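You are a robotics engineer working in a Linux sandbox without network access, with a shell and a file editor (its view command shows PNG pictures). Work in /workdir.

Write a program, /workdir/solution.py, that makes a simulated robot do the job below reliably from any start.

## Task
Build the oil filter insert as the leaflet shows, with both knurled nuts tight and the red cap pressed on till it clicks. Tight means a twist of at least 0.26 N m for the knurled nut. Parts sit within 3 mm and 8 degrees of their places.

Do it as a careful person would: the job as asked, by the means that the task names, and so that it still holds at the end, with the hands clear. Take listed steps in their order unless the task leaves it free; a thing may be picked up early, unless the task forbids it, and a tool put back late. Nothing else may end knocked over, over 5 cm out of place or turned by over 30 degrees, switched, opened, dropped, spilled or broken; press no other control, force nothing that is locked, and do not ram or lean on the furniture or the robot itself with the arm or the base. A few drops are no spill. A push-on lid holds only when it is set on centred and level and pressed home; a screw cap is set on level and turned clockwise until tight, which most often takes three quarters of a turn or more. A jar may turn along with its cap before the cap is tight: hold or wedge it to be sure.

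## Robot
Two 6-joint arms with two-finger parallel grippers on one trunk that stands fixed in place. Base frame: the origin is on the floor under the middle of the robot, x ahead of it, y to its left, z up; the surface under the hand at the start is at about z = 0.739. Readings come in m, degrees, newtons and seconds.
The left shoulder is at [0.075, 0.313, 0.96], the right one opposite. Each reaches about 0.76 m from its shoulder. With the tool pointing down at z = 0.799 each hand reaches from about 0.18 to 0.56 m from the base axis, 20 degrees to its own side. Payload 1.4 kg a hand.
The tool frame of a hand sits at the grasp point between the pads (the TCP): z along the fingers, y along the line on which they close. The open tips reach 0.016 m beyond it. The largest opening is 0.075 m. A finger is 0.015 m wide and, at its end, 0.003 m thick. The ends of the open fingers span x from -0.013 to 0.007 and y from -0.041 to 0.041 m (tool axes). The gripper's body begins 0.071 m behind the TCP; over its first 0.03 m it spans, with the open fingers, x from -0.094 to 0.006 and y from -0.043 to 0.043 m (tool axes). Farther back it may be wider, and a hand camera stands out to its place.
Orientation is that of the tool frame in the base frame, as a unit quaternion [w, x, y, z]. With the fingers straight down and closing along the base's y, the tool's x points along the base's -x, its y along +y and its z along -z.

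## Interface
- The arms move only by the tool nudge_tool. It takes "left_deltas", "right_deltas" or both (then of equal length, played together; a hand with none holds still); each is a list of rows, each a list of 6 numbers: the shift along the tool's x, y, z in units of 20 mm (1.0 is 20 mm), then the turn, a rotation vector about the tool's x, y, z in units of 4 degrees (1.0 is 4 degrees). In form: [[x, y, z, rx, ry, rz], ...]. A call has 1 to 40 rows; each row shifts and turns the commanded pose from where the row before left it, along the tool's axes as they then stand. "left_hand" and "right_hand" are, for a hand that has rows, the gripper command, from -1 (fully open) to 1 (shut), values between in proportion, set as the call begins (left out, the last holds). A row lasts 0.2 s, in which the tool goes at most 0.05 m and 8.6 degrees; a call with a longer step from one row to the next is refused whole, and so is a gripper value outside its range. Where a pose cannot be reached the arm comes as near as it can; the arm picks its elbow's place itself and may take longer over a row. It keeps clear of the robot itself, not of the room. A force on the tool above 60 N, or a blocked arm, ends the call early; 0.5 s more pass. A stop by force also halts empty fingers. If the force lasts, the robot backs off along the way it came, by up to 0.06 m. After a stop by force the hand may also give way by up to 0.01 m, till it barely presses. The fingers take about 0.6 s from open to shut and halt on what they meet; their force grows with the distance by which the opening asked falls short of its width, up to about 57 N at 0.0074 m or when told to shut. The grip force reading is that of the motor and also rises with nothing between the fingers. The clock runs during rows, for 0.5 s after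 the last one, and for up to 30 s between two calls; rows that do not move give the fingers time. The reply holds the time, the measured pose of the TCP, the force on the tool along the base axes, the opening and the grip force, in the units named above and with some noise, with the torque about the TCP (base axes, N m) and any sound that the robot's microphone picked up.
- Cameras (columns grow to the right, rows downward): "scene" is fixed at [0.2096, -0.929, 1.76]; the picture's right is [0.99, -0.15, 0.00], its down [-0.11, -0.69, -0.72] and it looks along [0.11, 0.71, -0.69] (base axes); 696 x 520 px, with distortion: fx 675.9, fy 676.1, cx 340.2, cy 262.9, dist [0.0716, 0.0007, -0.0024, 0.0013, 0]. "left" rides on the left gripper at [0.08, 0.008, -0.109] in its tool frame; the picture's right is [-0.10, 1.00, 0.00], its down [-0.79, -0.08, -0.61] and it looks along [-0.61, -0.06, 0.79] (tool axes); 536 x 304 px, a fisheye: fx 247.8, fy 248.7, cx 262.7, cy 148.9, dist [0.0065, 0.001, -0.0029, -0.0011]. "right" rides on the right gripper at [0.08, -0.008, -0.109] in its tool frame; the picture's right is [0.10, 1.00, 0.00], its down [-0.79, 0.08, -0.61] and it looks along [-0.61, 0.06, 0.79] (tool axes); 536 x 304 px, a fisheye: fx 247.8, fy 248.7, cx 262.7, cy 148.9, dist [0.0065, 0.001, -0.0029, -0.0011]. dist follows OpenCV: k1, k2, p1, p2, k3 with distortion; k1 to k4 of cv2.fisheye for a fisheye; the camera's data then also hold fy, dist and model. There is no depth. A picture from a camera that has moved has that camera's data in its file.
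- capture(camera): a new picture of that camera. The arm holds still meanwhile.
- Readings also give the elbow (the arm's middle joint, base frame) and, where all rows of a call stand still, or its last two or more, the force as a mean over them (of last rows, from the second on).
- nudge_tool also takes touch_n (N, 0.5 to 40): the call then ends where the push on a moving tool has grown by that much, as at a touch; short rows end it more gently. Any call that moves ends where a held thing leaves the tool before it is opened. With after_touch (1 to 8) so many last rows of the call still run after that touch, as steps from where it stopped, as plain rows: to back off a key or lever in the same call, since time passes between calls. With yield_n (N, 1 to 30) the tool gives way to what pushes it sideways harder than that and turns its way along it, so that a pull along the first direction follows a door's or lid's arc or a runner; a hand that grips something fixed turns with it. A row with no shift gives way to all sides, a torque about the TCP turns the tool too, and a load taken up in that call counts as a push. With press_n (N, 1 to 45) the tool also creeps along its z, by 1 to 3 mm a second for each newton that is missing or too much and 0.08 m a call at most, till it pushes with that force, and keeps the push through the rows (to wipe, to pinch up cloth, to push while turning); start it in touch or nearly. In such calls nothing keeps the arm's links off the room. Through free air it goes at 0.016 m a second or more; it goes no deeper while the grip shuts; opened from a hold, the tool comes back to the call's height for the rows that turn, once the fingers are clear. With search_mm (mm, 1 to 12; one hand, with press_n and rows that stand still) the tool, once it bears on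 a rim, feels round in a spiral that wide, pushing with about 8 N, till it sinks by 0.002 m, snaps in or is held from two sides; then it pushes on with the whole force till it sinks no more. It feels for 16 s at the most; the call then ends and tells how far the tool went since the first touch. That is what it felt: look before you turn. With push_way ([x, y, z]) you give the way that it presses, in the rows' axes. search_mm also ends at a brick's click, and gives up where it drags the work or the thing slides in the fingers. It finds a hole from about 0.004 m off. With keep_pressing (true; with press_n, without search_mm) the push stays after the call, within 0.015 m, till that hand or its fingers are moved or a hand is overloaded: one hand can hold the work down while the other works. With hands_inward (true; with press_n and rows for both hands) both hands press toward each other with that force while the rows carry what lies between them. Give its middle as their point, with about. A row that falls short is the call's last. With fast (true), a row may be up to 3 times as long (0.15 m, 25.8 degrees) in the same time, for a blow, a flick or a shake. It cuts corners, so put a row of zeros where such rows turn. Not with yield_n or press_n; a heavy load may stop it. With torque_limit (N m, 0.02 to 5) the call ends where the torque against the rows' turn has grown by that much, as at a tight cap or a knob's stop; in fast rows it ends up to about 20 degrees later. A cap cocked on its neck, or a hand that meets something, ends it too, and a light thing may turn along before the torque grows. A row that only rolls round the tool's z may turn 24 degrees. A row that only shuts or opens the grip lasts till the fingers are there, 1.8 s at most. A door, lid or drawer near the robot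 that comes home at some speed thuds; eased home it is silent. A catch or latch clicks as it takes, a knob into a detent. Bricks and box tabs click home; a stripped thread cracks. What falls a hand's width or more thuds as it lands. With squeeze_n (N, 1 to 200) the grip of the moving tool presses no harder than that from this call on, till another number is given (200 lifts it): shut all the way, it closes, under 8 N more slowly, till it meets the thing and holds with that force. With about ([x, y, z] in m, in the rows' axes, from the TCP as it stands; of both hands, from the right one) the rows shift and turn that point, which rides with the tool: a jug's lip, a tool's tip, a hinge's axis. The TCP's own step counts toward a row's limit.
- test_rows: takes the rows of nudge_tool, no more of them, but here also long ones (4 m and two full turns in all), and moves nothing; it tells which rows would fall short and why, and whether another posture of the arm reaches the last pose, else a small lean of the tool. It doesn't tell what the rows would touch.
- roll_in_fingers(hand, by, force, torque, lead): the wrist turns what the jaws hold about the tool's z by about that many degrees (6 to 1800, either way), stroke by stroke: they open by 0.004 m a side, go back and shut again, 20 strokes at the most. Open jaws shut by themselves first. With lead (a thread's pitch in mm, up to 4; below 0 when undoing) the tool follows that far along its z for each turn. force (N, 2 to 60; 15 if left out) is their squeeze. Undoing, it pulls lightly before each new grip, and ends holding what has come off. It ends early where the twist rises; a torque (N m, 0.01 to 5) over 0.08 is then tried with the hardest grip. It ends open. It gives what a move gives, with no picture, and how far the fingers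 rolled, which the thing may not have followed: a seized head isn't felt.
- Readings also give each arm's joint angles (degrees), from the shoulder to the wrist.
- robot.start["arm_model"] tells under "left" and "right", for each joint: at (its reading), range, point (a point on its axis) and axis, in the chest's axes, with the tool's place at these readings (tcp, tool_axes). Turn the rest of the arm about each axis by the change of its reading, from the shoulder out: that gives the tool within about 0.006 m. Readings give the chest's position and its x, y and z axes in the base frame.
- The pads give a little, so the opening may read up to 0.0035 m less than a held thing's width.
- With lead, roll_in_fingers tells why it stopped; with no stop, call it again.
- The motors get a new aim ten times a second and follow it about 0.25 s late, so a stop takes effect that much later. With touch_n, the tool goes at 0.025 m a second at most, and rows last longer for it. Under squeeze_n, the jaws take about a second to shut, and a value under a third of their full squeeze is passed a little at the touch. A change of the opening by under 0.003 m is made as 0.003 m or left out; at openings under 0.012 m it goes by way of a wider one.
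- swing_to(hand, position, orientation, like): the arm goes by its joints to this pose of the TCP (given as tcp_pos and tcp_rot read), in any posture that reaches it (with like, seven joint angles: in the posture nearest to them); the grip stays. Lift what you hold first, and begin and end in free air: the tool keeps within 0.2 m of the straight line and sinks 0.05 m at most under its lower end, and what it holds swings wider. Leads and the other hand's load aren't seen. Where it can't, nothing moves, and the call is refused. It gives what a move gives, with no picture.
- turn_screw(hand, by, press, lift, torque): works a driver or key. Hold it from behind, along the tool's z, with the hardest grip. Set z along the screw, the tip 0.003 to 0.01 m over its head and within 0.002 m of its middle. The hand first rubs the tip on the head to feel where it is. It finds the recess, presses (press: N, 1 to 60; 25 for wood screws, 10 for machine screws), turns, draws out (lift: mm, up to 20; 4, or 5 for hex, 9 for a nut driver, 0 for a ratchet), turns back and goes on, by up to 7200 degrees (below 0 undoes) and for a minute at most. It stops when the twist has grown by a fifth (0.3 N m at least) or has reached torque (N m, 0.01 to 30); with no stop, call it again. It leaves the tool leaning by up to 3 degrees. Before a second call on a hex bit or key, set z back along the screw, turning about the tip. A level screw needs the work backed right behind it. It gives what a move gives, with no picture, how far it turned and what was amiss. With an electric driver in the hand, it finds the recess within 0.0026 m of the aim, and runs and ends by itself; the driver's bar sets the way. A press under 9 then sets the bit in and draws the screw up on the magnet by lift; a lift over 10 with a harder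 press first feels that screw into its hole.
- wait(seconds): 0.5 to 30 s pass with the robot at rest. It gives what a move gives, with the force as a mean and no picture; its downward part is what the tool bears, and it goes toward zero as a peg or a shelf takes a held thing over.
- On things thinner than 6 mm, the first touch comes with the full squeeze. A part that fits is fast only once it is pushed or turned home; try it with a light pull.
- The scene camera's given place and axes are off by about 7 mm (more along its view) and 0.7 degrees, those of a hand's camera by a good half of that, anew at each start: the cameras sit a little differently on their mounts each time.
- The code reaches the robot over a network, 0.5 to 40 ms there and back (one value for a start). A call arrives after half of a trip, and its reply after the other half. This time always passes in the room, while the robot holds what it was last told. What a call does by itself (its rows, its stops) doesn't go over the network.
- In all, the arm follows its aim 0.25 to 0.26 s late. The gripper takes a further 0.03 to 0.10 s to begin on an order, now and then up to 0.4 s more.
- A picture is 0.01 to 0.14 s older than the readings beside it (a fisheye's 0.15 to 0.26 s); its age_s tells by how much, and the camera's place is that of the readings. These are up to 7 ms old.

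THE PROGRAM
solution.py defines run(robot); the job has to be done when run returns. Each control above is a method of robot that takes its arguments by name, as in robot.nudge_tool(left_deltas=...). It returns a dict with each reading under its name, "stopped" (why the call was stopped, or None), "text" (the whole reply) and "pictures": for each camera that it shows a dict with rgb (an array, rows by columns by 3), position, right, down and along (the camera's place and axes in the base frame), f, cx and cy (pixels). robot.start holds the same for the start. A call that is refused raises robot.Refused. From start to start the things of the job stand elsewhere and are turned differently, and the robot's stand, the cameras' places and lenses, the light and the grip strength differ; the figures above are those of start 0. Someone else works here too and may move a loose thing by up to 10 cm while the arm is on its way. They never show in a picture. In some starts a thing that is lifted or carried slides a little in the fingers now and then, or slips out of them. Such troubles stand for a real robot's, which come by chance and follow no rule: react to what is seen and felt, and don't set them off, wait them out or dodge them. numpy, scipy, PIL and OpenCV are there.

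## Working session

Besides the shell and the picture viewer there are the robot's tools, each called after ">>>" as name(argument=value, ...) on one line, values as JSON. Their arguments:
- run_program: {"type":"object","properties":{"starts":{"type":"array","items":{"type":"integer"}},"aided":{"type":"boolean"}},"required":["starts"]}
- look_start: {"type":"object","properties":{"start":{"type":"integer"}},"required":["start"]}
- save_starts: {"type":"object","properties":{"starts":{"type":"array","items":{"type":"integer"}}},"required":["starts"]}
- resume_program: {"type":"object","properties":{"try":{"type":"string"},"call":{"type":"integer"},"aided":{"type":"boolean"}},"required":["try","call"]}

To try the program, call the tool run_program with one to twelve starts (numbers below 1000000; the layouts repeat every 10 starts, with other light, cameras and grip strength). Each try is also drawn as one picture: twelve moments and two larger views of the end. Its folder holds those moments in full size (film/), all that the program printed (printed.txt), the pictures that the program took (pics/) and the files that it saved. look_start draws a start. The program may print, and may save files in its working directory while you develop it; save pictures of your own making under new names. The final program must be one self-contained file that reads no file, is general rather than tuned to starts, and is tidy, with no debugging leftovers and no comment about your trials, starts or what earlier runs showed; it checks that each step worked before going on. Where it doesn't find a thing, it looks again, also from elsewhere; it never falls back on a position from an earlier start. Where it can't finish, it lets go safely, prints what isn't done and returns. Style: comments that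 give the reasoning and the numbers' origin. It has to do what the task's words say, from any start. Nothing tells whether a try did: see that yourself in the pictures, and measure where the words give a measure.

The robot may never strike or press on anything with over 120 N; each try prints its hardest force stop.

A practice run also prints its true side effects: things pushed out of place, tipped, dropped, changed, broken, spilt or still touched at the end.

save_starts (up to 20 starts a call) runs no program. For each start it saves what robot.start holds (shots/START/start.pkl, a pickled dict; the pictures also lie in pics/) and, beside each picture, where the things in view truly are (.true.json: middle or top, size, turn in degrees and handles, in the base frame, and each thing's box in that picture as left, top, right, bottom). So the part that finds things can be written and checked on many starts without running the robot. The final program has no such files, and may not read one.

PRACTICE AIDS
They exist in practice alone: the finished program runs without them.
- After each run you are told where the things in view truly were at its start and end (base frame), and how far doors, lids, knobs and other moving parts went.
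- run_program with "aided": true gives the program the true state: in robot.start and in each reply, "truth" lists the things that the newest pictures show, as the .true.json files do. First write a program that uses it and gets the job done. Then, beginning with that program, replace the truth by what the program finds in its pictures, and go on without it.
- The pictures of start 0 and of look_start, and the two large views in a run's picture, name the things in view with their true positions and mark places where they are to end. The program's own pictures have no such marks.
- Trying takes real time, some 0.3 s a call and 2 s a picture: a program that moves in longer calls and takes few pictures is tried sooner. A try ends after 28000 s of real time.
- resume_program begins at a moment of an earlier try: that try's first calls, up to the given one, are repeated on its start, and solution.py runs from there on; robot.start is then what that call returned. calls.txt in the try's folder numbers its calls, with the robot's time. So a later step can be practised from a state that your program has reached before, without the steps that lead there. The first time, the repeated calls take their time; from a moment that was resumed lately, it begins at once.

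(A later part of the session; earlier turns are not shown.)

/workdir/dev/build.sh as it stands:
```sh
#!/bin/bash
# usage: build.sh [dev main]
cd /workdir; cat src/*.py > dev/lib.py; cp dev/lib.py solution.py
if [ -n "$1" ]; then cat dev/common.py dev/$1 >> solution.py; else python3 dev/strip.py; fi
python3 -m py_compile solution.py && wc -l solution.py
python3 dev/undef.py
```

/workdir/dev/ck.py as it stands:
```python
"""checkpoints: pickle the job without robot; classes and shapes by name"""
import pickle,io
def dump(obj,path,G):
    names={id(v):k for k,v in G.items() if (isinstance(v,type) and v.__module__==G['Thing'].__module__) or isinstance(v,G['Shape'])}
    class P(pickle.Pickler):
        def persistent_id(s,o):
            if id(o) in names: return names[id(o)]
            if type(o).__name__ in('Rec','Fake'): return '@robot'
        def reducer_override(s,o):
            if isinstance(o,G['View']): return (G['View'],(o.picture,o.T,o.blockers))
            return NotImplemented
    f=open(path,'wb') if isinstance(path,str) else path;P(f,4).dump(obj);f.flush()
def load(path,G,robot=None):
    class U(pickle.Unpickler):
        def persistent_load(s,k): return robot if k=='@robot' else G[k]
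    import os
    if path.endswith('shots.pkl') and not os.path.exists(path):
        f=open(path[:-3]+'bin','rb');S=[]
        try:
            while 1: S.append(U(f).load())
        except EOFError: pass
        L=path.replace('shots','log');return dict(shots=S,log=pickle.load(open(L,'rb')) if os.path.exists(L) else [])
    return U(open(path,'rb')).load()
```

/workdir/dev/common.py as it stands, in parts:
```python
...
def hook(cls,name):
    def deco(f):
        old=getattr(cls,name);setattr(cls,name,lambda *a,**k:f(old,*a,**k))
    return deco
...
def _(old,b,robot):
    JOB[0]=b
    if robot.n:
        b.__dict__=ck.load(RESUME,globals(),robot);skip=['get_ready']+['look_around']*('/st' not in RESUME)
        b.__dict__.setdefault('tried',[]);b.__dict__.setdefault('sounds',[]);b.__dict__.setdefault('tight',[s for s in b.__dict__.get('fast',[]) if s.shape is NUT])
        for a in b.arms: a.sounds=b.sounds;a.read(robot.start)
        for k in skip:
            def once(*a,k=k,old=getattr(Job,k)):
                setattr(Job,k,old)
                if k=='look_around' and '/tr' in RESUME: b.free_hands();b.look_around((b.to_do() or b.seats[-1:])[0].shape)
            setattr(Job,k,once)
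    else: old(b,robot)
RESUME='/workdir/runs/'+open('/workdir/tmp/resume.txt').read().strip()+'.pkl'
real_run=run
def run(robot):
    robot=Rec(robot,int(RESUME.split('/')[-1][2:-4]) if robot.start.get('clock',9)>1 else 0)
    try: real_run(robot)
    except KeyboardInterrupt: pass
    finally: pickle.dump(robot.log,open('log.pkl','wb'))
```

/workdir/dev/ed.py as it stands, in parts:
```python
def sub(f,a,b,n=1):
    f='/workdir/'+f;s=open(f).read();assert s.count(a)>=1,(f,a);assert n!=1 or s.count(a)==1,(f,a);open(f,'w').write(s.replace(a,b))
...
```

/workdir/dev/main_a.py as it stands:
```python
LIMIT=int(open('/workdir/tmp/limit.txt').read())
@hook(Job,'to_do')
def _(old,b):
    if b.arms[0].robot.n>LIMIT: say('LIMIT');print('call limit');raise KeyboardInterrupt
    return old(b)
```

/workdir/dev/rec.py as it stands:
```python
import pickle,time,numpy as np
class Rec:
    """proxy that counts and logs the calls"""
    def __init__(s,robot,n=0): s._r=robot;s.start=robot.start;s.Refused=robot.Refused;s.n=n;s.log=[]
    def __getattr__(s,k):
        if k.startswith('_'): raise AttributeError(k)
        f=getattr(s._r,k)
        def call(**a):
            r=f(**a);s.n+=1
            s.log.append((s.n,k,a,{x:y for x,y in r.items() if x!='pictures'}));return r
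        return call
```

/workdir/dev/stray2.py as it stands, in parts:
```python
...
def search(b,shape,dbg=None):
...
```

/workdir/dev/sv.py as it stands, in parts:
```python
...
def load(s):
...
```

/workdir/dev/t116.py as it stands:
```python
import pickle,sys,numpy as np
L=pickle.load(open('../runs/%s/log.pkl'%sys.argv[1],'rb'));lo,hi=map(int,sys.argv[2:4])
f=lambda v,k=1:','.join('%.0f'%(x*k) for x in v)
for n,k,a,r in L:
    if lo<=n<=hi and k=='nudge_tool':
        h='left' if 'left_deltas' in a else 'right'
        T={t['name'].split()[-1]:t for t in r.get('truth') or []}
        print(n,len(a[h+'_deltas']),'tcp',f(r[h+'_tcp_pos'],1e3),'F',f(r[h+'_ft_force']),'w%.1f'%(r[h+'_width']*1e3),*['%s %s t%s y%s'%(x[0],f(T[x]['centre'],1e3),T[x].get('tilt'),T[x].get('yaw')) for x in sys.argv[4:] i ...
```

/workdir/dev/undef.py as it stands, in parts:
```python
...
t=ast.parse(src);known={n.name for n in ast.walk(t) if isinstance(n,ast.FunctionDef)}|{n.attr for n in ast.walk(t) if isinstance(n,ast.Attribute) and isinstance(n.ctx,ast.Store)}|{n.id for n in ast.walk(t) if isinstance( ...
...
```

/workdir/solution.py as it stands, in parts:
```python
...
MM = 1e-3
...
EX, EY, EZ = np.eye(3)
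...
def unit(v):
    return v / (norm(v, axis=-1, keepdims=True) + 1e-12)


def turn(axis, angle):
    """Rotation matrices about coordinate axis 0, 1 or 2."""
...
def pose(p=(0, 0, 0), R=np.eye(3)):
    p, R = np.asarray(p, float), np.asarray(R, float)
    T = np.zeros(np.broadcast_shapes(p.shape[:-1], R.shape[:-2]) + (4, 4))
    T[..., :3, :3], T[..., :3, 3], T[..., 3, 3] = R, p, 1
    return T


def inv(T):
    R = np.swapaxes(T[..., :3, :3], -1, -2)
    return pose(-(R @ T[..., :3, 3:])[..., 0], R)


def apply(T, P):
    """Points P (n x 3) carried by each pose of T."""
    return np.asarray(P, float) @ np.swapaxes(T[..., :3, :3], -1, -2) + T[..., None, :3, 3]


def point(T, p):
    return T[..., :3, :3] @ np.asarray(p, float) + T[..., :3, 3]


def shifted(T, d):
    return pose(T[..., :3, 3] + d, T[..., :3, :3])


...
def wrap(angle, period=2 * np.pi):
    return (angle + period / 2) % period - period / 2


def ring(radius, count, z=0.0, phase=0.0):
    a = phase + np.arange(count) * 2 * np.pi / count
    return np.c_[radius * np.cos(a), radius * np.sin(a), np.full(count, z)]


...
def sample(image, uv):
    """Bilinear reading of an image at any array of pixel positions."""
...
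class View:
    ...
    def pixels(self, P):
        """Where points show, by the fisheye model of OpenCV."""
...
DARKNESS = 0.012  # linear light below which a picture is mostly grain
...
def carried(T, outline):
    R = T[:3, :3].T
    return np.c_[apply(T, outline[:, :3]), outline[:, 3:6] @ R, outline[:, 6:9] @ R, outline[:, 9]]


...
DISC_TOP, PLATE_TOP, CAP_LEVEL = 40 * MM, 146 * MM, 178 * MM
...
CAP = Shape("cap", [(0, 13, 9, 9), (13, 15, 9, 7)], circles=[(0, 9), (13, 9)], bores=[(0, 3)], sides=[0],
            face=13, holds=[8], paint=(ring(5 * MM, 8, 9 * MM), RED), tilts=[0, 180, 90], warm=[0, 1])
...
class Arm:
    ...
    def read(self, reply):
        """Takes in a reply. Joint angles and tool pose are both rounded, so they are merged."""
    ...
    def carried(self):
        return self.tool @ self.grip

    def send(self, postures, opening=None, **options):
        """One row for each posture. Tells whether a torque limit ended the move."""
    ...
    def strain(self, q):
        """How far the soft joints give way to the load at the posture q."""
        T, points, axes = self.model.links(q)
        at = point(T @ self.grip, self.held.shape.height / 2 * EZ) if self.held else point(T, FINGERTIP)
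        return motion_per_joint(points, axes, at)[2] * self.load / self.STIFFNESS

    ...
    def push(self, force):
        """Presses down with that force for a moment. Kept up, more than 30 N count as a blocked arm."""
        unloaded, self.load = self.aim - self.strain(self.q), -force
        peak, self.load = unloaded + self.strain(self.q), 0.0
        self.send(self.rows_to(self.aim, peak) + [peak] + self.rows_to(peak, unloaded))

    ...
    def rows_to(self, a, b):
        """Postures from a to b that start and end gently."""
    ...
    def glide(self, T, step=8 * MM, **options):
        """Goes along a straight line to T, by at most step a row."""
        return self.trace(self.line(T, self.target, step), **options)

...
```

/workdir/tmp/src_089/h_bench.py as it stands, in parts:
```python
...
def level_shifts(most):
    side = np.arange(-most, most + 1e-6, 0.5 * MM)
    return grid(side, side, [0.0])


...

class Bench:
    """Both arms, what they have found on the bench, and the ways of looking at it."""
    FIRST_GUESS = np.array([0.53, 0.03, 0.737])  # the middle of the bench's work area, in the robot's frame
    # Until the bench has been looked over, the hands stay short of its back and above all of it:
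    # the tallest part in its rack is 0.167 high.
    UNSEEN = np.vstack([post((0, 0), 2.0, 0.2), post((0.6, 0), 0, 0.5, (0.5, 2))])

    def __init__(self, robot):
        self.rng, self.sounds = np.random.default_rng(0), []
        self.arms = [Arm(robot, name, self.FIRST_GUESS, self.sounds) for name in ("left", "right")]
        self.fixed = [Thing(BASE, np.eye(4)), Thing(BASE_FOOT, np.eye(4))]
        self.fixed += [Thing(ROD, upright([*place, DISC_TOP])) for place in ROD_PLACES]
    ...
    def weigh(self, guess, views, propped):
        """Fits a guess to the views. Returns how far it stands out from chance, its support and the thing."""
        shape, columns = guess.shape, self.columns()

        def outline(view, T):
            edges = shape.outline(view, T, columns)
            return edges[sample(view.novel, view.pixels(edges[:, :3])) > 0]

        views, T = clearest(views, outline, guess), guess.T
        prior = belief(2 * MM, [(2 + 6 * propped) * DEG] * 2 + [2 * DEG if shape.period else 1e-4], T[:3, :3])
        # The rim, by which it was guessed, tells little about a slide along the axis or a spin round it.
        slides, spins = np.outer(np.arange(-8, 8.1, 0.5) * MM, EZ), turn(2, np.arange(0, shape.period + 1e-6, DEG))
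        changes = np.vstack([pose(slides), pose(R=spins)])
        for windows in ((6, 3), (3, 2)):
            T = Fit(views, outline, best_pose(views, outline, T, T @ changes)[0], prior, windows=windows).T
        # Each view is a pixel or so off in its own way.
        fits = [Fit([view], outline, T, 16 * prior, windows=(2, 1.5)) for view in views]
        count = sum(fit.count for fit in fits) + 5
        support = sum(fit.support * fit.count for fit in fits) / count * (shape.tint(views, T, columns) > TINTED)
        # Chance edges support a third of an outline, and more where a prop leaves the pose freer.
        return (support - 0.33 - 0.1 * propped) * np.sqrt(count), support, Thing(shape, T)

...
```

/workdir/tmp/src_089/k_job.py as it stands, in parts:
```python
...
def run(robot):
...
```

View /workdir/tmp/m.png

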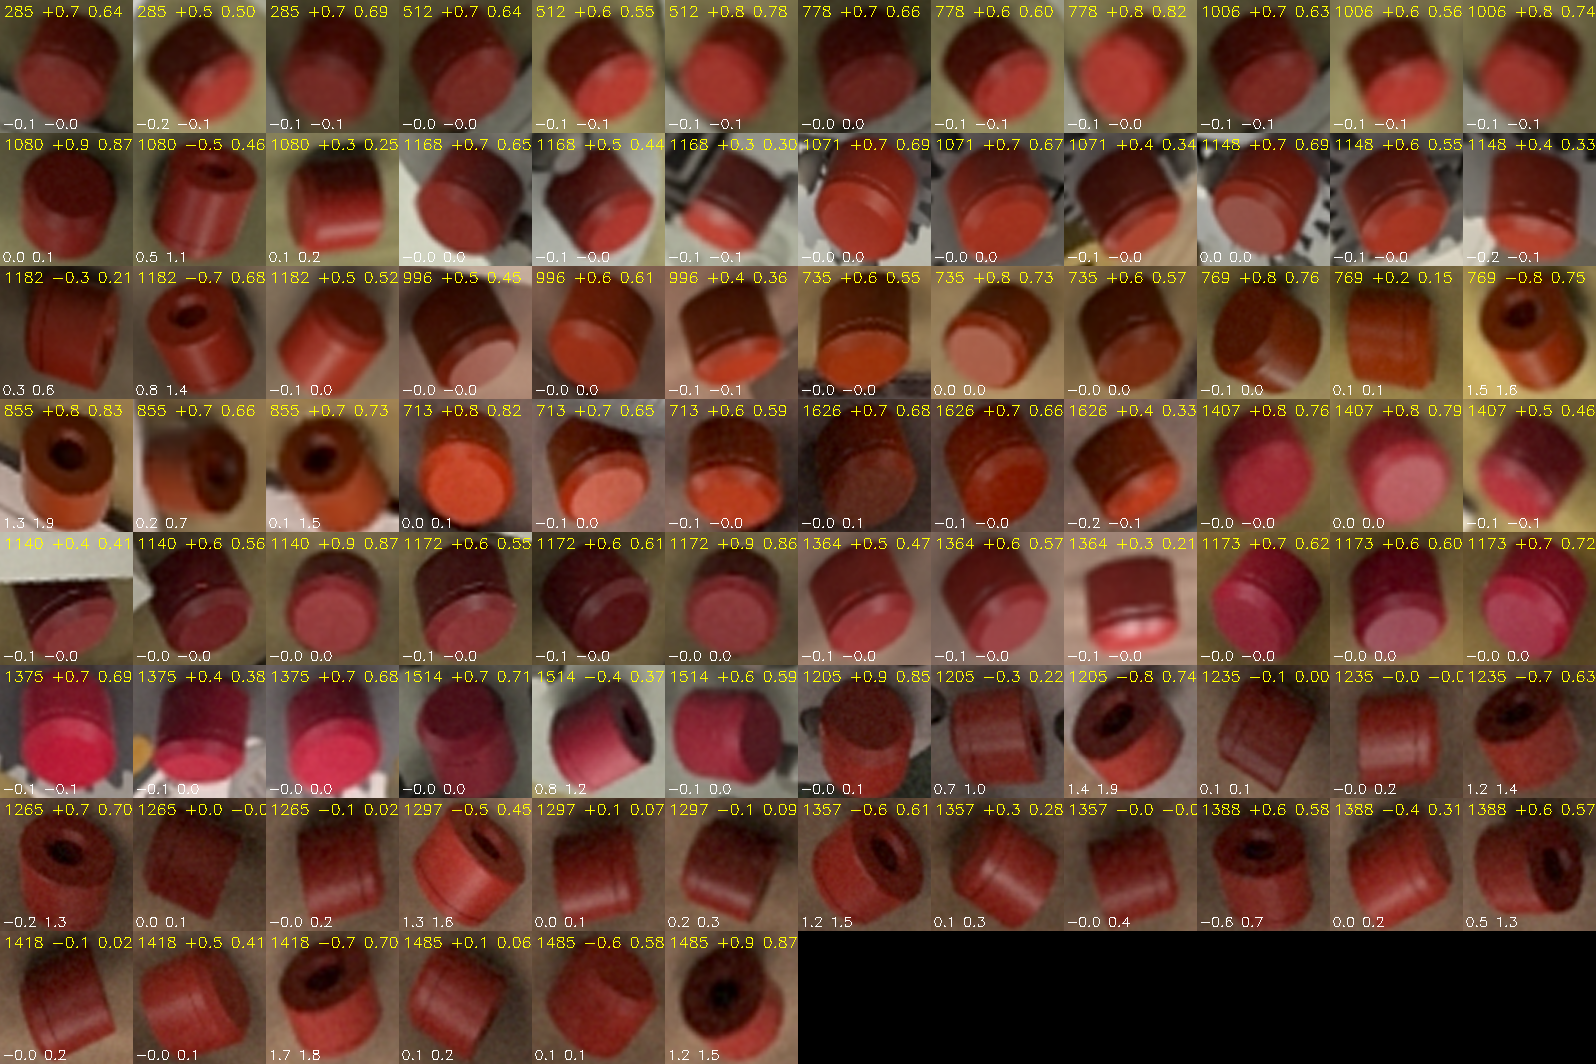

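```bash
cd /workdir/dev && cat ed.py && python - <<'E'
import pickle,numpy as np,glob,re,subprocess
for r in sorted(glob.glob('../runs/090_*')):
    m=[l for l in open(r+'/log.txt') if re.search(r'\d+ cap [lr] ',l)]
    n0=int(re.search(r'(\d+) cap [lr] ',m[0]).group(1))
    L=pickle.load(open(r+'/log.pkl','rb'))
    n=next(n for (n,k,a,x),(n1,k1,a1,x1) in zip(L,L[1:]) if n>n0+10 and k==k1=='nudge_tool' and len(a.get('left_deltas') or a['right_deltas'])==5 and len(a1.get('left_deltas') or a1['right_deltas'])>12)
    print(r[-12:]);print(subprocess.run(['python','t116.py',r.split('/')[-1],str(n),str(n+3),'cap','shaft'],capture_output=True,text=True).stdout,end='')
E
```

```text
def sub(f,a,b,n=1):
    f='/workdir/'+f;s=open(f).read();assert s.count(a)>=1,(f,a);assert n!=1 or s.count(a)==1,(f,a);open(f,'w').write(s.replace(a,b))
def between(f,a,b,new):
    f='/workdir/'+f;s=open(f).read();i=s.index(a);j=s.index(b,i) if b else len(s);open(f,'w').write(s[:i]+new+s[j:])
090_start102
852 5 tcp 560,68,933 F 8,-3,2 w17.0 c 563,68,922 t1 y65.0 s 564,68,839 t0 y-179.0  
853 19 tcp 561,69,929 F -5,3,-3 w17.0 c 564,68,918 t2 y65.0 s 563,68,839 t1 y-179.0 snap 
854 4 tcp 561,69,930 F -2,0,-1 w26.9 c 563,69,918 t0 y65.0 s 563,69,839 t0 y-179.0  
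855 9 tcp 561,68,976 F -3,1,-1 w26.9 c 563,69,918 t0 y65.0 s 563,69,839 t0 y-179.0  
090_start104
757 5 tcp 476,-2,937 F 2,-1,-1 w16.7 c 476,-4,922 t1 y-159.0 s 476,-5,842 t0 y-95.0  
758 17 tcp 476,-2,935 F -11,8,-5 w16.7 c 476,-5,921 t1 y-159.0 s 476,-5,842 t0 y-95.0 snap 
759 4 tcp 476,-2,936 F -2,2,-2 w26.6 c 476,-4,921 t0 y-159.0 s 476,-4,842 t0 y-95.0  
760 9 tcp 478,0,981 F -1,-1,1 w26.6 c 476,-4,921 t0 y-159.0 s 476,-4,842 t0 y-95.0  
090_start105
1140 5 tcp 537,15,937 F 3,3,2 w16.8 c 539,17,923 t0 y-148.0 s 539,17,843 t0 y175.0  
1141 19 tcp 536,13,937 F -12,-8,-4 w16.1 c 535,13,940 t36 y-129.0 s 539,17,844 t0 y-96.0  
1142 4 tcp 536,14,938 F -2,-2,-0 w16.1 c 536,13,941 t36 y-129.0 s 539,17,844 t0 y-96.0  
1143 27 tcp 537,14,938 F -7,-5,-3 w16.1 c 537,13,940 t36 y-129.0 s 539,17,844 t0 y-96.0  
090_start106
831 5 tcp 568,-10,935 F 13,-7,2 w17.0 c 571,-14,924 t1 y-50.0 s 571,-13,844 t0 y-91.0  
832 21 tcp 568,-10,933 F -7,4,-3 w17.0 c 571,-13,923 t1 y-50.0 s 570,-13,844 t0 y-91.0 snap 
833 4 tcp 568,-10,933 F 1,-0,-0 w27.0 c 570,-13,922 t0 y-50.0 s 570,-13,844 t0 y-91.0  
834 9 tcp 556,-1,972 F 0,-1,-0 w27.0 c 570,-13,922 t0 y-50.0 s 570,-13,844 t0 y-91.0  
090_start107
805 5 tcp 520,94,942 F 2,-2,2 w17.1 c 524,92,930 t2 y39.0 s 523,93,850 t0 y-82.0  
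806 15 tcp 526,96,940 F 1,0,1 w0.0 c 764,471,782 t137 y-156.0 s 524,93,850 t0 y20.0 thud, thud, thud, thud stopped in row 3 (left hand): the held thing left the tool; the commanded pose is now the 
807 4 tcp 525,101,939 F -2,1,-0 w9.9 c 750,569,751 t180 y-6.0 s 524,93,850 t0 y22.0  
808 9 tcp 515,107,980 F -1,2,-1 w9.9 c 750,569,751 t180 y-6.0 s 524,93,850 t0 y22.0  
090_start109
950 5 tcp 557,-42,939 F 3,1,0 w16.8 c 561,-42,927 t1 y-162.0 s 561,-42,847 t0 y-85.0  
951 21 tcp 558,-42,938 F 1,1,-1 w16.8 c 561,-42,925 t1 y-163.0 s 561,-42,847 t0 y-85.0 snap 
952 4 tcp 557,-43,937 F 2,2,0 w26.7 c 561,-42,925 t0 y-163.0 s 561,-42,847 t0 y-85.0  
953 10 tcp 559,-46,983 F -3,-1,0 w26.7 c 561,-42,925 t0 y-163.0 s 561,-42,847 t0 y-85.0  
090_start110
887 5 tcp 470,58,937 F 1,0,1 w16.8 c 474,51,929 t1 y-120.0 s 474,52,846 t0 y-175.0  
888 15 tcp 470,58,934 F 10,-4,1 w16.8 c 474,51,924 t1 y-120.0 s 474,51,846 t0 y-175.0 snap 
889 4 tcp 470,57,933 F 3,-2,1 w26.9 c 474,52,924 t0 y-120.0 s 474,52,846 t0 y-175.0  
890 9 tcp 471,56,978 F -2,1,-0 w26.9 c 474,52,924 t0 y-120.0 s 474,52,846 t0 y-175.0  
090_start111
970 5 tcp 579,-5,940 F 6,-4,2 w16.6 c 586,-1,921 t1 y134.0 s 586,0,841 t0 y178.0  
971 21 tcp 578,-5,942 F -5,3,-3 w16.6 c 586,0,923 t2 y134.0 s 586,0,841 t0 y178.0  
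972 4 tcp 581,-2,945 F -2,2,-1 w16.6 c 587,0,926 t1 y134.0 s 586,0,841 t0 y178.0  
973 31 tcp 580,-2,938 F -7,3,-5 w16.6 c 586,0,920 t0 y133.0 s 586,0,841 t0 y178.0 snap Traceback (most recent call last):
  File "<stdin>", line 6, in <module>
StopIteration
```

```bash
cd /workdir/dev && python - <<'E'
from ed import *
sub('src/h_bench.py','''

class Bench:
''','''

def right_way_round(views, T):
    """The cap's pose T, or that end for end. Its outline is much the same both ways, but the middle
    of its foot is at most 0.55 times as red as the face round it, and that of its top at least 0.75."""
    ends, scores = (T, T @ pose(CAP.height * EZ, turn(0, np.pi))), [0, 0]
    for view, (k, end) in itertools.product(views, enumerate(ends)):
        middle, face = (sample(view.light, view.pixels(apply(end, spots)))[:, 0] + DARKNESS / 4
                        for spots in (level_shifts(3 * MM), ring(5.5 * MM, 12)))
        facing = -unit(point(inv(end), view.eye))[2]
        scores[k] += max(facing - 0.2, 0) * np.log(0.65 * np.median(face) / np.percentile(middle, 15))
    return ends[np.argmax(scores)]


class Bench:
''')
sub('src/h_bench.py','''T @ changes)[0], prior, windows=windows).T
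''','''T @ changes)[0], prior, windows=windows).T
            T = right_way_round(views, T) if shape is CAP else T
''')
E
rm ../tmp/capfits.pkl; ./build.sh main_a.py; time python t120.py; cp ../tmp/final_089.py ../solution.py
```

```text
2267 solution.py
ATTR? fit any 1747
real	2m21.182s
user	2m8.738s
sys	0m11.861s
```

View /workdir/tmp/m.png

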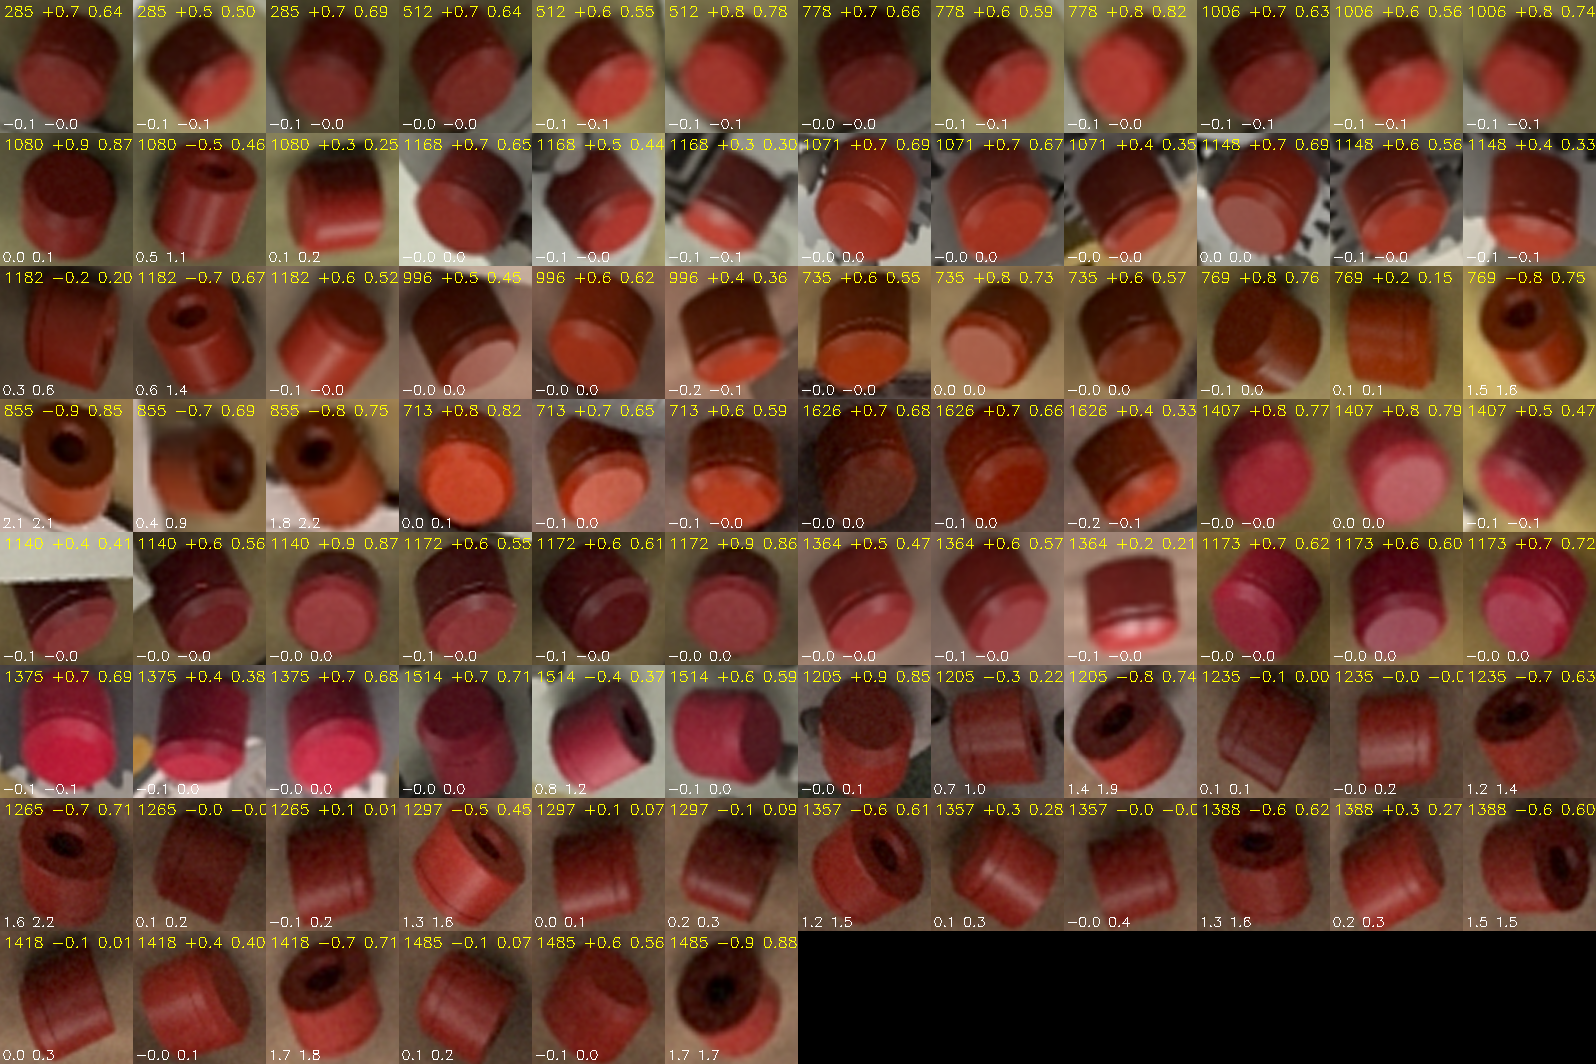

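```bash
cd /workdir/dev && nproc && free -m | head -2 && python - <<'E'
from ed import *
sub('dev/rec.py','s.n=n;s.log=[]','s.n=n;s.log=[];s.replay={}')
sub('dev/rec.py','r=f(**a);s.n+=1','r=s.replay.pop(s.n+1,None) or f(**a);s.n+=1')
sub('dev/common.py',"RESUME='/workdir/runs/'+open('/workdir/tmp/resume.txt').read().strip()+'.pkl'","WORDS=open('/workdir/tmp/resume.txt').read().split();RESUME='/workdir/runs/'+WORDS[0]+'.pkl'")
sub('dev/common.py',"""    try: real_run(robot)""","""    if robot.n and WORDS[1:]:
        folder=RESUME.rsplit('/',1)[0];old={n:r for n,k,a,r in pickle.load(open(folder+'/log.pkl','rb'))}
        robot.start=None;robot.replay={n:old[n] for n in range(robot.n+1,int(WORDS[1])+1)}
        for s in ck.load(folder+'/shots.pkl',globals())['shots']:
            if s['n'] in robot.replay: robot.replay[s['n']]['pictures']={s['arm']:s['view'].picture}
    try: real_run(robot)""")
sub('dev/common.py',"for a in b.arms: a.sounds=b.sounds;a.read(robot.start)","for a in b.arms: a.sounds=b.sounds;robot.start and a.read(robot.start)")
E
cat > main_m.py <<'E'
import os
RNG=np.random.default_rng(int.from_bytes(os.urandom(4),'little'))
STATE={}
def state(arm):
    STATE.update({t['name'].split()[-1]:t for t in arm.reply['truth']});c,s=STATE['cap'],STATE['shaft']
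    return np.r_[(c['centre'][2]-s['centre'][2])*1e3,c.get('tilt') or 0,s['yaw'],s['centre'][2]*1e3]
def quick(arm,force,per=3,hold=1,rest=0.0):
    unloaded,arm.load=arm.aim-arm.strain(arm.q),-force
    peak,arm.load=unloaded+arm.strain(arm.q),0.0
    n=int((len(arm.rows_to(unloaded,peak))-3.5)/per)+2
    ramp=list(np.linspace(unloaded+(peak-unloaded)*rest/force,peak,n))
    arm.send(ramp[1:]+[peak]*(hold-1)+ramp[::-1],fast=True)
exec(open('/workdir/tmp/exp.py').read())
@hook(Job,'click_on')
def _(old,b,arm):
    cap=arm.held;last=state(arm);X=open('/workdir/tmp/trials.txt','a');print('--',WORDS,file=X)
    def mark(tag):
        nonlocal last
        s=state(arm);ev=abs(wrap(s[2]-last[2],360))>4;a=arm.robot.log[-1][2]
        print(tag,int(ev),len(a.get(arm.name+'_deltas',[])),'cap %.0f t%.0f shaft y%.0f z%.0f'%tuple(s),'est %.1f'%(1e3*(arm.carried[2,3]-CAP_LEVEL)),np.round(arm.reply[arm.name+'_ft_force']),arm.reply.get('heard') or '',(arm.reply['stopped'] or '')[:80],'t%.1f'%arm.reply['clock'],file=X,flush=True);last=s
        return ev
    try: trials(b,arm,cap,mark)
    except Trouble as e: mark('TROUBLE')
    raise KeyboardInterrupt
E
cat > ../tmp/exp.py <<'E'
def trials(b,arm,cap,mark):
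    for k in range(12):
        quick(arm,26)
        if mark('quick'): return
        arm.glide(shifted(cap.T,np.r_[RNG.normal(0,.6,2),-1]*MM)@inv(arm.grip))
        if mark(' glide'): return
    for k in range(12):
        arm.push(22)
        if mark('slow'): return
        arm.glide(shifted(cap.T,np.r_[RNG.normal(0,.6,2),-1]*MM)@inv(arm.grip))
        if mark(' glide'): return
E
echo "090_start107/ck786 805" > ../tmp/resume.txt; : > ../tmp/trials.txt; ls ../runs/090_start107/ck786.pkl; ./build.sh main_m.py
mkdir -p /tmp/dry && cd /tmp/dry && python - <<'E'
import sys;sys.path.insert(0,'/workdir')
import solution,pickle,numpy as np
class R:
    start={'clock':100}
    class Refused(Exception): pass
    def nudge_tool(s,**a): print({k:np.round(v,2) for k,v in a.items()});raise KeyboardInterrupt
    wait=capture=nudge_tool
solution.run(R())
A=pickle.load(open('log.pkl','rb'));B={n:a for n,k,a,r in pickle.load(open('/workdir/runs/090_start107/log.pkl','rb'))}
print([(n,a==B[n]) for n,k,a,r in A]);print(open('log.txt').read())
E
```

```text
2
               total        used        free      shared  buff/cache   available
Mem:            3984         401        3222          13         645        3583
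../runs/090_start107/ck786.pkl
2291 solution.py
UNDEFINED trials in _
ATTR? fit any 1747Traceback (most recent call last):
  File "<stdin>", line 8, in <module>
  File "/workdir/solution.py", line 2265, in run
    try: real_run(robot)
         ~~~~~~~~^^^^^^^
  File "/workdir/solution.py", line 2206, in run
    job.build()
    ~~~~~~~~~^^
  File "/workdir/solution.py", line 2088, in build
    self.work_on(seat)
    ~~~~~~~~~~~~^^^^^^
  File "/workdir/solution.py", line 2229, in <lambda>
    old=getattr(cls,name);setattr(cls,name,lambda *a,**k:f(old,*a,**k))
                                                         ~^^^^^^^^^^^^
  File "/workdir/solution.py", line 2237, in _
    def _(old,b,seat): checkpoint(b);old(b,seat);say()
                                     ~~~^^^^^^^^
  File "/workdir/solution.py", line 2104, in work_on
    return self.click_on(arm)
           ~~~~~~~~~~~~~^^^^^
  File "/workdir/solution.py", line 2229, in <lambda>
    old=getattr(cls,name);setattr(cls,name,lambda *a,**k:f(old,*a,**k))
                                                         ~^^^^^^^^^^^^
  File "/workdir/solution.py", line 2289, in _
    try: trials(b,arm,cap,mark)
         ~~~~~~^^^^^^^^^^^^^^^^
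  File "<string>", line 3, in trials
  File "/workdir/solution.py", line 2279, in quick
    arm.send(ramp[1:]+[peak]*(hold-1)+ramp[::-1],fast=True)
    ~~~~~~~~^^^^^^^^^^^^^^^^^^^^^^^^^^^^^^^^^^^^^^^^^^^^^^^
  File "/workdir/solution.py", line 907, in send
    self.read(self.robot.nudge_tool(**options))
              ~~~~~~~~~~~~~~~~~~~~~^^^^^^^^^^^
  File "/workdir/dev/rec.py", line 9, in call
    r=s.replay.pop(s.n+1,None) or f(**a);s.n+=1
                                  ~^^^^^
  File "<stdin>", line 6, in nudge_tool
    return _wrapfunc(a, 'round', decimals=decimals, out=out)
    return _wrapit(obj, method, *args, **kwds)
    result = getattr(arr, method)(*args, **kwds)
numpy._core._exceptions._UFuncOutputCastingError: Cannot cast ufunc 'multiply' output from dtype('float64') to dtype('bool') with casting rule 'same_kind'
```

```bash
cat > /workdir/dev/dry.py <<'E'
import sys,os;sys.path.insert(0,'/workdir');os.makedirs('/tmp/dry',exist_ok=True);os.chdir('/tmp/dry')
import solution,pickle,numpy as np
class R:
    start={'clock':100}
    class Refused(Exception): pass
    def nudge_tool(s,**a): print({k:np.round(v,2) if 'deltas' in k else v for k,v in a.items()});raise KeyboardInterrupt
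    wait=capture=nudge_tool
solution.run(R())
A=pickle.load(open('log.pkl','rb'));B={n:a for n,k,a,r in pickle.load(open(solution.RESUME.rsplit('/',1)[0]+'/log.pkl','rb'))}
print([n for n,k,a,r in A if a!=B[n]],len(A));print(open('log.txt').read())
E
python /workdir/dev/dry.py
```

```text
{'fast': True, 'left_deltas': array([[ 2.6,  0.1,  1.8, -0.1,  2.9, -0. ],
       [ 2.3,  0.1,  1.8, -0.1,  2.9, -0. ],
       [ 0. ,  0. ,  0. ,  0. ,  0. ,  0. ],
       [-1.9, -0. , -2.2,  0.1, -2.9,  0. ],
       [-2.1, -0.1, -2.3,  0.1, -2.9,  0. ]])}
[] 19
786 cap l 25/8  seen -0.9,0.4,-0.3 94 at -0.7,0.5,-1.8 grip -1.2,-0.4,0.1 76  grip -0.3,-0.0,0.1 90  hover -0.8,-0.6,10.5 end 0.6,-0.1,0.1
```

>>> resume_program(try="090_start107", call=805, aided=true)

```text
start 107: the program ran to its end; ended at 1723 s after 3 calls; force stops 0; side effects: none; picture: runs/091_start107/film.png
truly, at the start (base frame, m): filter candle middle [0.372, 0.3, 0.815], turned -92.0 degrees; filter candle middle [0.428, 0.298, 0.815], turned -92.0 degrees; filter candle middle [0.37, 0.244, 0.815], turned -92.0 degrees; filter candle middle [0.426, 0.242, 0.815], turned -92.0 degrees; filter candle middle [0.489, -0.063, 0.815], turned -73.0 degrees; filter candle middle [0.543, -0.047, 0.815], turned -73.0 degrees; filter candle middle [0.506, -0.117, 0.815], turned -73.0 degrees; filter candle middle [0.56, -0.1, 0.815], turned -73.0 degrees; distance tube middle [0.535, 0.511, 0.825], turned -84.0 degrees; distance tube middle [0.547, 0.396, 0.825], turned -84.0 degrees; bronze bush middle [0.33, 0.011, 0.758], turned 0.0 degrees; drive shaft middle [0.541, 0.454, 0.83], turned -84.0 degrees; top plate middle [0.496, -0.264, 0.754], turned 108.0 degrees; gear wheel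 middle [0.347, -0.24, 0.75], turned 151.0 degrees; retaining cap middle [0.577, 0.26, 0.751], turned 59.0 degrees; knurled nut middle [0.427, -0.043, 0.751], turned 101.0 degrees
truly, at the end (base frame, m): filter candle middle [0.582, 0.081, 0.831], turned -101.0 degrees; filter candle middle [0.483, 0.138, 0.831], turned -108.0 degrees; filter candle middle [0.578, 0.118, 0.831], turned -98.0 degrees; filter candle middle [0.553, 0.145, 0.831], turned -103.0 degrees; filter candle middle [0.494, 0.041, 0.831], turned -77.0 degrees; filter candle middle [0.469, 0.069, 0.831], turned -107.0 degrees; filter candle middle [0.564, 0.049, 0.831], turned -63.0 degrees; filter candle middle [0.465, 0.106, 0.831], turned -50.0 degrees; distance tube middle [0.53, 0.034, 0.833], turned -120.0 degrees; distance tube middle [0.517, 0.153, 0.833], turned -91.0 degrees; bronze bush middle [0.524, 0.094, 0.781], turned 32.0 degrees; drive shaft middle [0.524, 0.094, 0.85], turned 170.0 degrees; top plate middle [0.524, 0.094, 0.895], turned 96.0 degrees; gear wheel middle [0.524, 0.094, 0.913], turned 78.0 degrees; knurled nut middle [0.53, 0.034, 0.898], turned 104.0 degrees; knurled nut middle [0.517, 0.153, 0.898], turned 144.0 degrees
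```

```bash
cat /workdir/tmp/trials.txt
```

```text
-- ['090_start107/ck786', '805']
-- ['090_start107/ck786', '805']
-- ['090_start107/ck786', '805']
quick 0 5 cap 80 t2 shaft y-82 z850 est 1.4 [-4.  2. -2.]   t1719.6
 glide 0 4 cap 80 t2 shaft y-82 z850 est 1.4 [-3.  2. -1.]   t1720.9
TROUBLE 1 5 cap 79 t87 shaft y170 z850 est 9.7 [ 1. -1.  2.]  stopped in row 5 (left hand): the held thing left the tool; the commanded pose i t1722.9
```

```bash
cd /workdir && cat > tmp/exp.py <<'E'
def trials(b,arm,cap,mark):
    n=open('/workdir/tmp/trials.txt').read().count('--')
    for k in range(15):
        arm.glide(shifted(cap.T,np.r_[RNG.normal(0,.6,2),-1]*MM)@inv(arm.grip))
        if mark(' glide'): return
        quick(arm,38,3.5,2) if n%2==0 else arm.push(36)
        if mark(['quick','slow'][n%2]): return
E
: > tmp/trials.txt
```

```text
(no output)
```

>>> resume_program(try="090_start107", call=805, aided=true)

```text
start 107: the program ran to its end; ended at 1764 s after 30 calls; force stops 0; side effects: cf cap is still touched; picture: runs/092_start107/film.png
truly, at the start (base frame, m): filter candle middle [0.372, 0.3, 0.815], turned -92.0 degrees; filter candle middle [0.428, 0.298, 0.815], turned -92.0 degrees; filter candle middle [0.37, 0.244, 0.815], turned -92.0 degrees; filter candle middle [0.426, 0.242, 0.815], turned -92.0 degrees; filter candle middle [0.489, -0.063, 0.815], turned -73.0 degrees; filter candle middle [0.543, -0.047, 0.815], turned -73.0 degrees; filter candle middle [0.506, -0.117, 0.815], turned -73.0 degrees; filter candle middle [0.56, -0.1, 0.815], turned -73.0 degrees; distance tube middle [0.535, 0.511, 0.825], turned -84.0 degrees; distance tube middle [0.547, 0.396, 0.825], turned -84.0 degrees; bronze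 bush middle [0.33, 0.011, 0.758], turned 0.0 degrees; drive shaft middle [0.541, 0.454, 0.83], turned -84.0 degrees; top plate middle [0.496, -0.264, 0.754], turned 108.0 degrees; gear wheel middle [0.347, -0.24, 0.75], turned 151.0 degrees; retaining cap middle [0.577, 0.26, 0.751], turned 59.0 degrees; knurled nut middle [0.427, -0.043, 0.751], turned 101.0 degrees
truly, at the end (base frame, m): filter candle middle [0.483, 0.137, 0.831], turned -68.0 degrees; filter candle middle [0.578, 0.117, 0.831], turned -113.0 degrees; filter candle middle [0.553, 0.145, 0.831], turned -104.0 degrees; filter candle middle [0.493, 0.041, 0.831], turned -64.0 degrees; filter candle middle [0.469, 0.069, 0.831], turned -103.0 degrees; filter candle middle [0.564, 0.049, 0.831], turned -65.0 degrees; filter candle middle [0.465, 0.106, 0.831], turned -49.0 degrees; distance tube middle [0.53, 0.033, 0.833], turned -121.0 degrees; distance tube middle [0.517, 0.154, 0.833], turned -89.0 degrees; drive shaft middle [0.523, 0.093, 0.85], turned -83.0 degrees; top plate middle [0.523, 0.093, 0.895], turned 96.0 degrees; gear wheel middle [0.523, 0.093, 0.913], turned -174.0 degrees; retaining cap middle [0.523, 0.093, 0.928], turned 39.0 degrees; knurled nut middle [0.53, 0.034, 0.898], turned 98.0 degrees; knurled nut middle [0.517, 0.153, 0.898], turned 135.0 degrees; candle holder middle [0.524, -0.082, 0.755], turned -73.0 degrees
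```

>>> resume_program(try="090_start107", call=805, aided=true)

```text
start 107: the program ran to its end; ended at 1763 s after 16 calls; force stops 0; side effects: none; picture: runs/093_start107/film.png
truly, at the start (base frame, m): filter candle middle [0.372, 0.3, 0.815], turned -92.0 degrees; filter candle middle [0.428, 0.298, 0.815], turned -92.0 degrees; filter candle middle [0.37, 0.244, 0.815], turned -92.0 degrees; filter candle middle [0.426, 0.242, 0.815], turned -92.0 degrees; filter candle middle [0.489, -0.063, 0.815], turned -73.0 degrees; filter candle middle [0.543, -0.047, 0.815], turned -73.0 degrees; filter candle middle [0.506, -0.117, 0.815], turned -73.0 degrees; filter candle middle [0.56, -0.1, 0.815], turned -73.0 degrees; distance tube middle [0.535, 0.511, 0.825], turned -84.0 degrees; distance tube middle [0.547, 0.396, 0.825], turned -84.0 degrees; bronze bush middle [0.33, 0.011, 0.758], turned 0.0 degrees; drive shaft middle [0.541, 0.454, 0.83], turned -84.0 degrees; top plate middle [0.496, -0.264, 0.754], turned 108.0 degrees; gear wheel middle [0.347, -0.24, 0.75], turned 151.0 degrees; retaining cap middle [0.577, 0.26, 0.751], turned 59.0 degrees; knurled nut middle [0.427, -0.043, 0.751], turned 101.0 degrees
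truly, at the end (base frame, m): filter candle middle [0.582, 0.081, 0.831], turned -115.0 degrees; filter candle middle [0.483, 0.137, 0.831], turned -61.0 degrees; filter candle middle [0.578, 0.118, 0.831], turned -74.0 degrees; filter candle middle [0.553, 0.145, 0.831], turned -103.0 degrees; filter candle middle [0.493, 0.042, 0.831], turned -59.0 degrees; filter candle middle [0.469, 0.069, 0.831], turned -109.0 degrees; filter candle middle [0.563, 0.048, 0.831], turned -60.0 degrees; filter candle middle [0.464, 0.105, 0.831], turned -53.0 degrees; distance tube middle [0.529, 0.034, 0.833], turned -122.0 degrees; distance tube middle [0.517, 0.153, 0.833], turned -90.0 degrees; drive shaft middle [0.523, 0.093, 0.85], turned -120.0 degrees; top plate middle [0.523, 0.093, 0.895], turned 96.0 degrees; gear wheel middle [0.523, 0.093, 0.913], turned 157.0 degrees; retaining cap middle [0.522, 0.093, 0.928], turned 2.0 degrees; knurled nut middle [0.53, 0.034, 0.898], turned 111.0 degrees; knurled nut middle [0.517, 0.153, 0.898], turned 143.0 degrees
```

>>> resume_program(try="090_start107", call=805, aided=true)

```text
start 107: the program ran to its end; ended at 1724 s after 4 calls; force stops 0; side effects: cf cap is still touched; picture: runs/094_start107/film.png
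truly, at the start (base frame, m): filter candle middle [0.372, 0.3, 0.815], turned -92.0 degrees; filter candle middle [0.428, 0.298, 0.815], turned -92.0 degrees; filter candle middle [0.37, 0.244, 0.815], turned -92.0 degrees; filter candle middle [0.426, 0.242, 0.815], turned -92.0 degrees; filter candle middle [0.489, -0.063, 0.815], turned -73.0 degrees; filter candle middle [0.543, -0.047, 0.815], turned -73.0 degrees; filter candle middle [0.506, -0.117, 0.815], turned -73.0 degrees; filter candle middle [0.56, -0.1, 0.815], turned -73.0 degrees; distance tube middle [0.535, 0.511, 0.825], turned -84.0 degrees; distance tube middle [0.547, 0.396, 0.825], turned -84.0 degrees; bronze bush middle [0.33, 0.011, 0.758], turned 0.0 degrees; drive shaft middle [0.541, 0.454, 0.83], turned -84.0 degrees; top plate middle [0.496, -0.264, 0.754], turned 108.0 degrees; gear wheel middle [0.347, -0.24, 0.75], turned 151.0 degrees; retaining cap middle [0.577, 0.26, 0.751], turned 59.0 degrees; knurled nut middle [0.427, -0.043, 0.751], turned 101.0 degrees
truly, at the end (base frame, m): filter candle middle [0.483, 0.138, 0.831], turned -53.0 degrees; filter candle middle [0.578, 0.118, 0.831], turned -112.0 degrees; filter candle middle [0.553, 0.146, 0.831], turned -107.0 degrees; filter candle middle [0.494, 0.042, 0.831], turned -66.0 degrees; filter candle middle [0.469, 0.069, 0.831], turned -133.0 degrees; filter candle middle [0.563, 0.049, 0.831], turned -65.0 degrees; filter candle middle [0.464, 0.106, 0.831], turned -52.0 degrees; distance tube middle [0.53, 0.033, 0.833], turned -120.0 degrees; distance tube middle [0.517, 0.154, 0.833], turned -89.0 degrees; drive shaft middle [0.524, 0.094, 0.854], turned -125.0 degrees; top plate middle [0.524, 0.094,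 0.895], turned 96.0 degrees; gear wheel middle [0.523, 0.094, 0.917], turned 147.0 degrees; retaining cap middle [0.523, 0.094, 0.932], turned -2.0 degrees; knurled nut middle [0.53, 0.034, 0.898], turned 99.0 degrees; knurled nut middle [0.517, 0.153, 0.898], turned 143.0 degrees; candle holder middle [0.524, -0.082, 0.755], turned -73.0 degrees
```

>>> resume_program(try="090_start107", call=805, aided=true)

```text
start 107: the program ran to its end; ended at 1734 s after 6 calls; force stops 0; side effects: cf gear is still touched; picture: runs/095_start107/film.png
truly, at the start (base frame, m): filter candle middle [0.372, 0.3, 0.815], turned -92.0 degrees; filter candle middle [0.428, 0.298, 0.815], turned -92.0 degrees; filter candle middle [0.37, 0.244, 0.815], turned -92.0 degrees; filter candle middle [0.426, 0.242, 0.815], turned -92.0 degrees; filter candle middle [0.489, -0.063, 0.815], turned -73.0 degrees; filter candle middle [0.543, -0.047, 0.815], turned -73.0 degrees; filter candle middle [0.506, -0.117, 0.815], turned -73.0 degrees; filter candle middle [0.56, -0.1, 0.815], turned -73.0 degrees; distance tube middle [0.535, 0.511, 0.825], turned -84.0 degrees; distance tube middle [0.547, 0.396, 0.825], turned -84.0 degrees; bronze bush middle [0.33, 0.011, 0.758], turned 0.0 degrees; drive shaft middle [0.541, 0.454, 0.83], turned -84.0 degrees; top plate middle [0.496, -0.264, 0.754], turned 108.0 degrees; gear wheel middle [0.347, -0.24, 0.75], turned 151.0 degrees; retaining cap middle [0.577, 0.26, 0.751], turned 59.0 degrees; knurled nut middle [0.427, -0.043, 0.751], turned 101.0 degrees
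truly, at the end (base frame, m): filter candle middle [0.483, 0.137, 0.831], turned -68.0 degrees; filter candle middle [0.578, 0.117, 0.831], turned -113.0 degrees; filter candle middle [0.553, 0.145, 0.831], turned -104.0 degrees; filter candle middle [0.493, 0.041, 0.831], turned -64.0 degrees; filter candle middle [0.469, 0.069, 0.831], turned -103.0 degrees; filter candle middle [0.564, 0.049, 0.831], turned -65.0 degrees; filter candle middle [0.465, 0.106, 0.831], turned -49.0 degrees; distance tube middle [0.53, 0.033, 0.833], turned -121.0 degrees; distance tube middle [0.517, 0.154, 0.833], turned -89.0 degrees; drive shaft middle [0.524, 0.093, 0.85], turned 93.0 degrees; top plate middle [0.524, 0.093, 0.895], turned 96.0 degrees; gear wheel middle [0.523, 0.094, 0.916], turned 5.0 degrees; retaining cap middle [0.527, 0.115, 0.93], turned 116.0 degrees; knurled nut middle [0.53, 0.034, 0.898], turned 102.0 degrees; knurled nut middle [0.517, 0.153, 0.898], turned 139.0 degrees; candle holder middle [0.399, 0.271, 0.755], turned -92.0 degrees
```

```bash
grep -v "glide 0" /workdir/tmp/trials.txt
```

```text
-- ['090_start107/ck786', '805']
quick 0 6 cap 80 t2 shaft y-82 z850 est 0.5 [-13.   6.  -3.]   t1720.7
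quick 0 6 cap 78 t2 shaft y-83 z850 est -0.1 [-1.  1. -3.] snap  t1723.7
quick 0 6 cap 78 t1 shaft y-83 z850 est 0.0 [10. -4.  4.]   t1726.8
quick 0 6 cap 78 t1 shaft y-83 z850 est 0.2 [ 9. -3.  4.]   t1729.9
quick 0 6 cap 78 t2 shaft y-83 z850 est -0.7 [-13.   5.  -5.]   t1733.0
quick 0 6 cap 78 t0 shaft y-82 z850 est 0.0 [ 8. -4.  2.]   t1736.2
quick 0 6 cap 78 t1 shaft y-82 z850 est -0.5 [ 1. -1. -0.]   t1739.2
quick 0 6 cap 78 t0 shaft y-83 z850 est -0.3 [ 5. -1.  0.]   t1742.2
quick 0 6 cap 78 t1 shaft y-82 z850 est -0.2 [ 1. -1.  0.]   t1745.3
quick 0 6 cap 78 t0 shaft y-82 z850 est 0.3 [10. -5.  4.]   t1748.5
quick 0 6 cap 78 t1 shaft y-82 z850 est -0.7 [-0. -0.  1.]   t1751.5
quick 0 6 cap 78 t0 shaft y-82 z850 est -0.9 [-9.  4. -4.]   t1754.6
quick 0 6 cap 78 t1 shaft y-82 z850 est -0.4 [-5.  1. -4.]   t1757.6
quick 0 6 cap 78 t0 shaft y-82 z850 est -1.3 [-7.  5. -1.]   t1760.7
quick 0 6 cap 78 t0 shaft y-83 z850 est -0.1 [-4.  3. -6.]   t1763.7
-- ['090_start107/ck786', '805']
slow 0 21 cap 80 t1 shaft y-82 z850 est 1.3 [-7.  3. -2.]   t1723.8
slow 0 21 cap 80 t1 shaft y-82 z850 est 1.0 [-6.  3. -2.]   t1729.8
slow 0 21 cap 78 t1 shaft y-83 z850 est -0.2 [-11.   5.  -7.] snap  t1735.8
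slow 0 21 cap 78 t1 shaft y-83 z850 est -0.4 [-8.  3. -3.]   t1741.9
slow 0 21 cap 78 t0 shaft y-82 z850 est -0.5 [-11.   6.  -4.]   t1748.0
slow 0 21 cap 78 t0 shaft y-82 z850 est -0.2 [10. -6.  3.]   t1754.0
slow 0 21 cap 78 t0 shaft y-82 z850 est -0.0 [11. -6.  2.]   t1760.3
TROUBLE 1 21 cap 78 t0 shaft y-120 z850 est 17.2 [ 4. -2.  1.]  stopped in row 5 (left hand): the held thing left the tool; the commanded pose i t1763.1
-- ['090_start107/ck786', '805']
quick 0 6 cap 78 t2 shaft y-82 z850 est -0.9 [-11.   6.  -4.] snap  t1720.8
quick 1 6 cap 79 t0 shaft y-125 z853 est 1.5 [ 2. -6. -3.]   t1723.8
-- ['090_start107/ck786', '805']
slow 0 21 cap 80 t1 shaft y-82 z850 est 1.5 [ 5. -2.  2.]   t1724.0
slow 0 21 cap 80 t2 shaft y-80 z850 est 1.1 [2. 0. 1.]   t1730.0
TROUBLE 1 21 cap 81 t83 shaft y93 z850 est -6.2 [-4.  2.  0.]  stopped in row 12 (left hand): the held thing left the tool; the commanded pose  t1734.2
```

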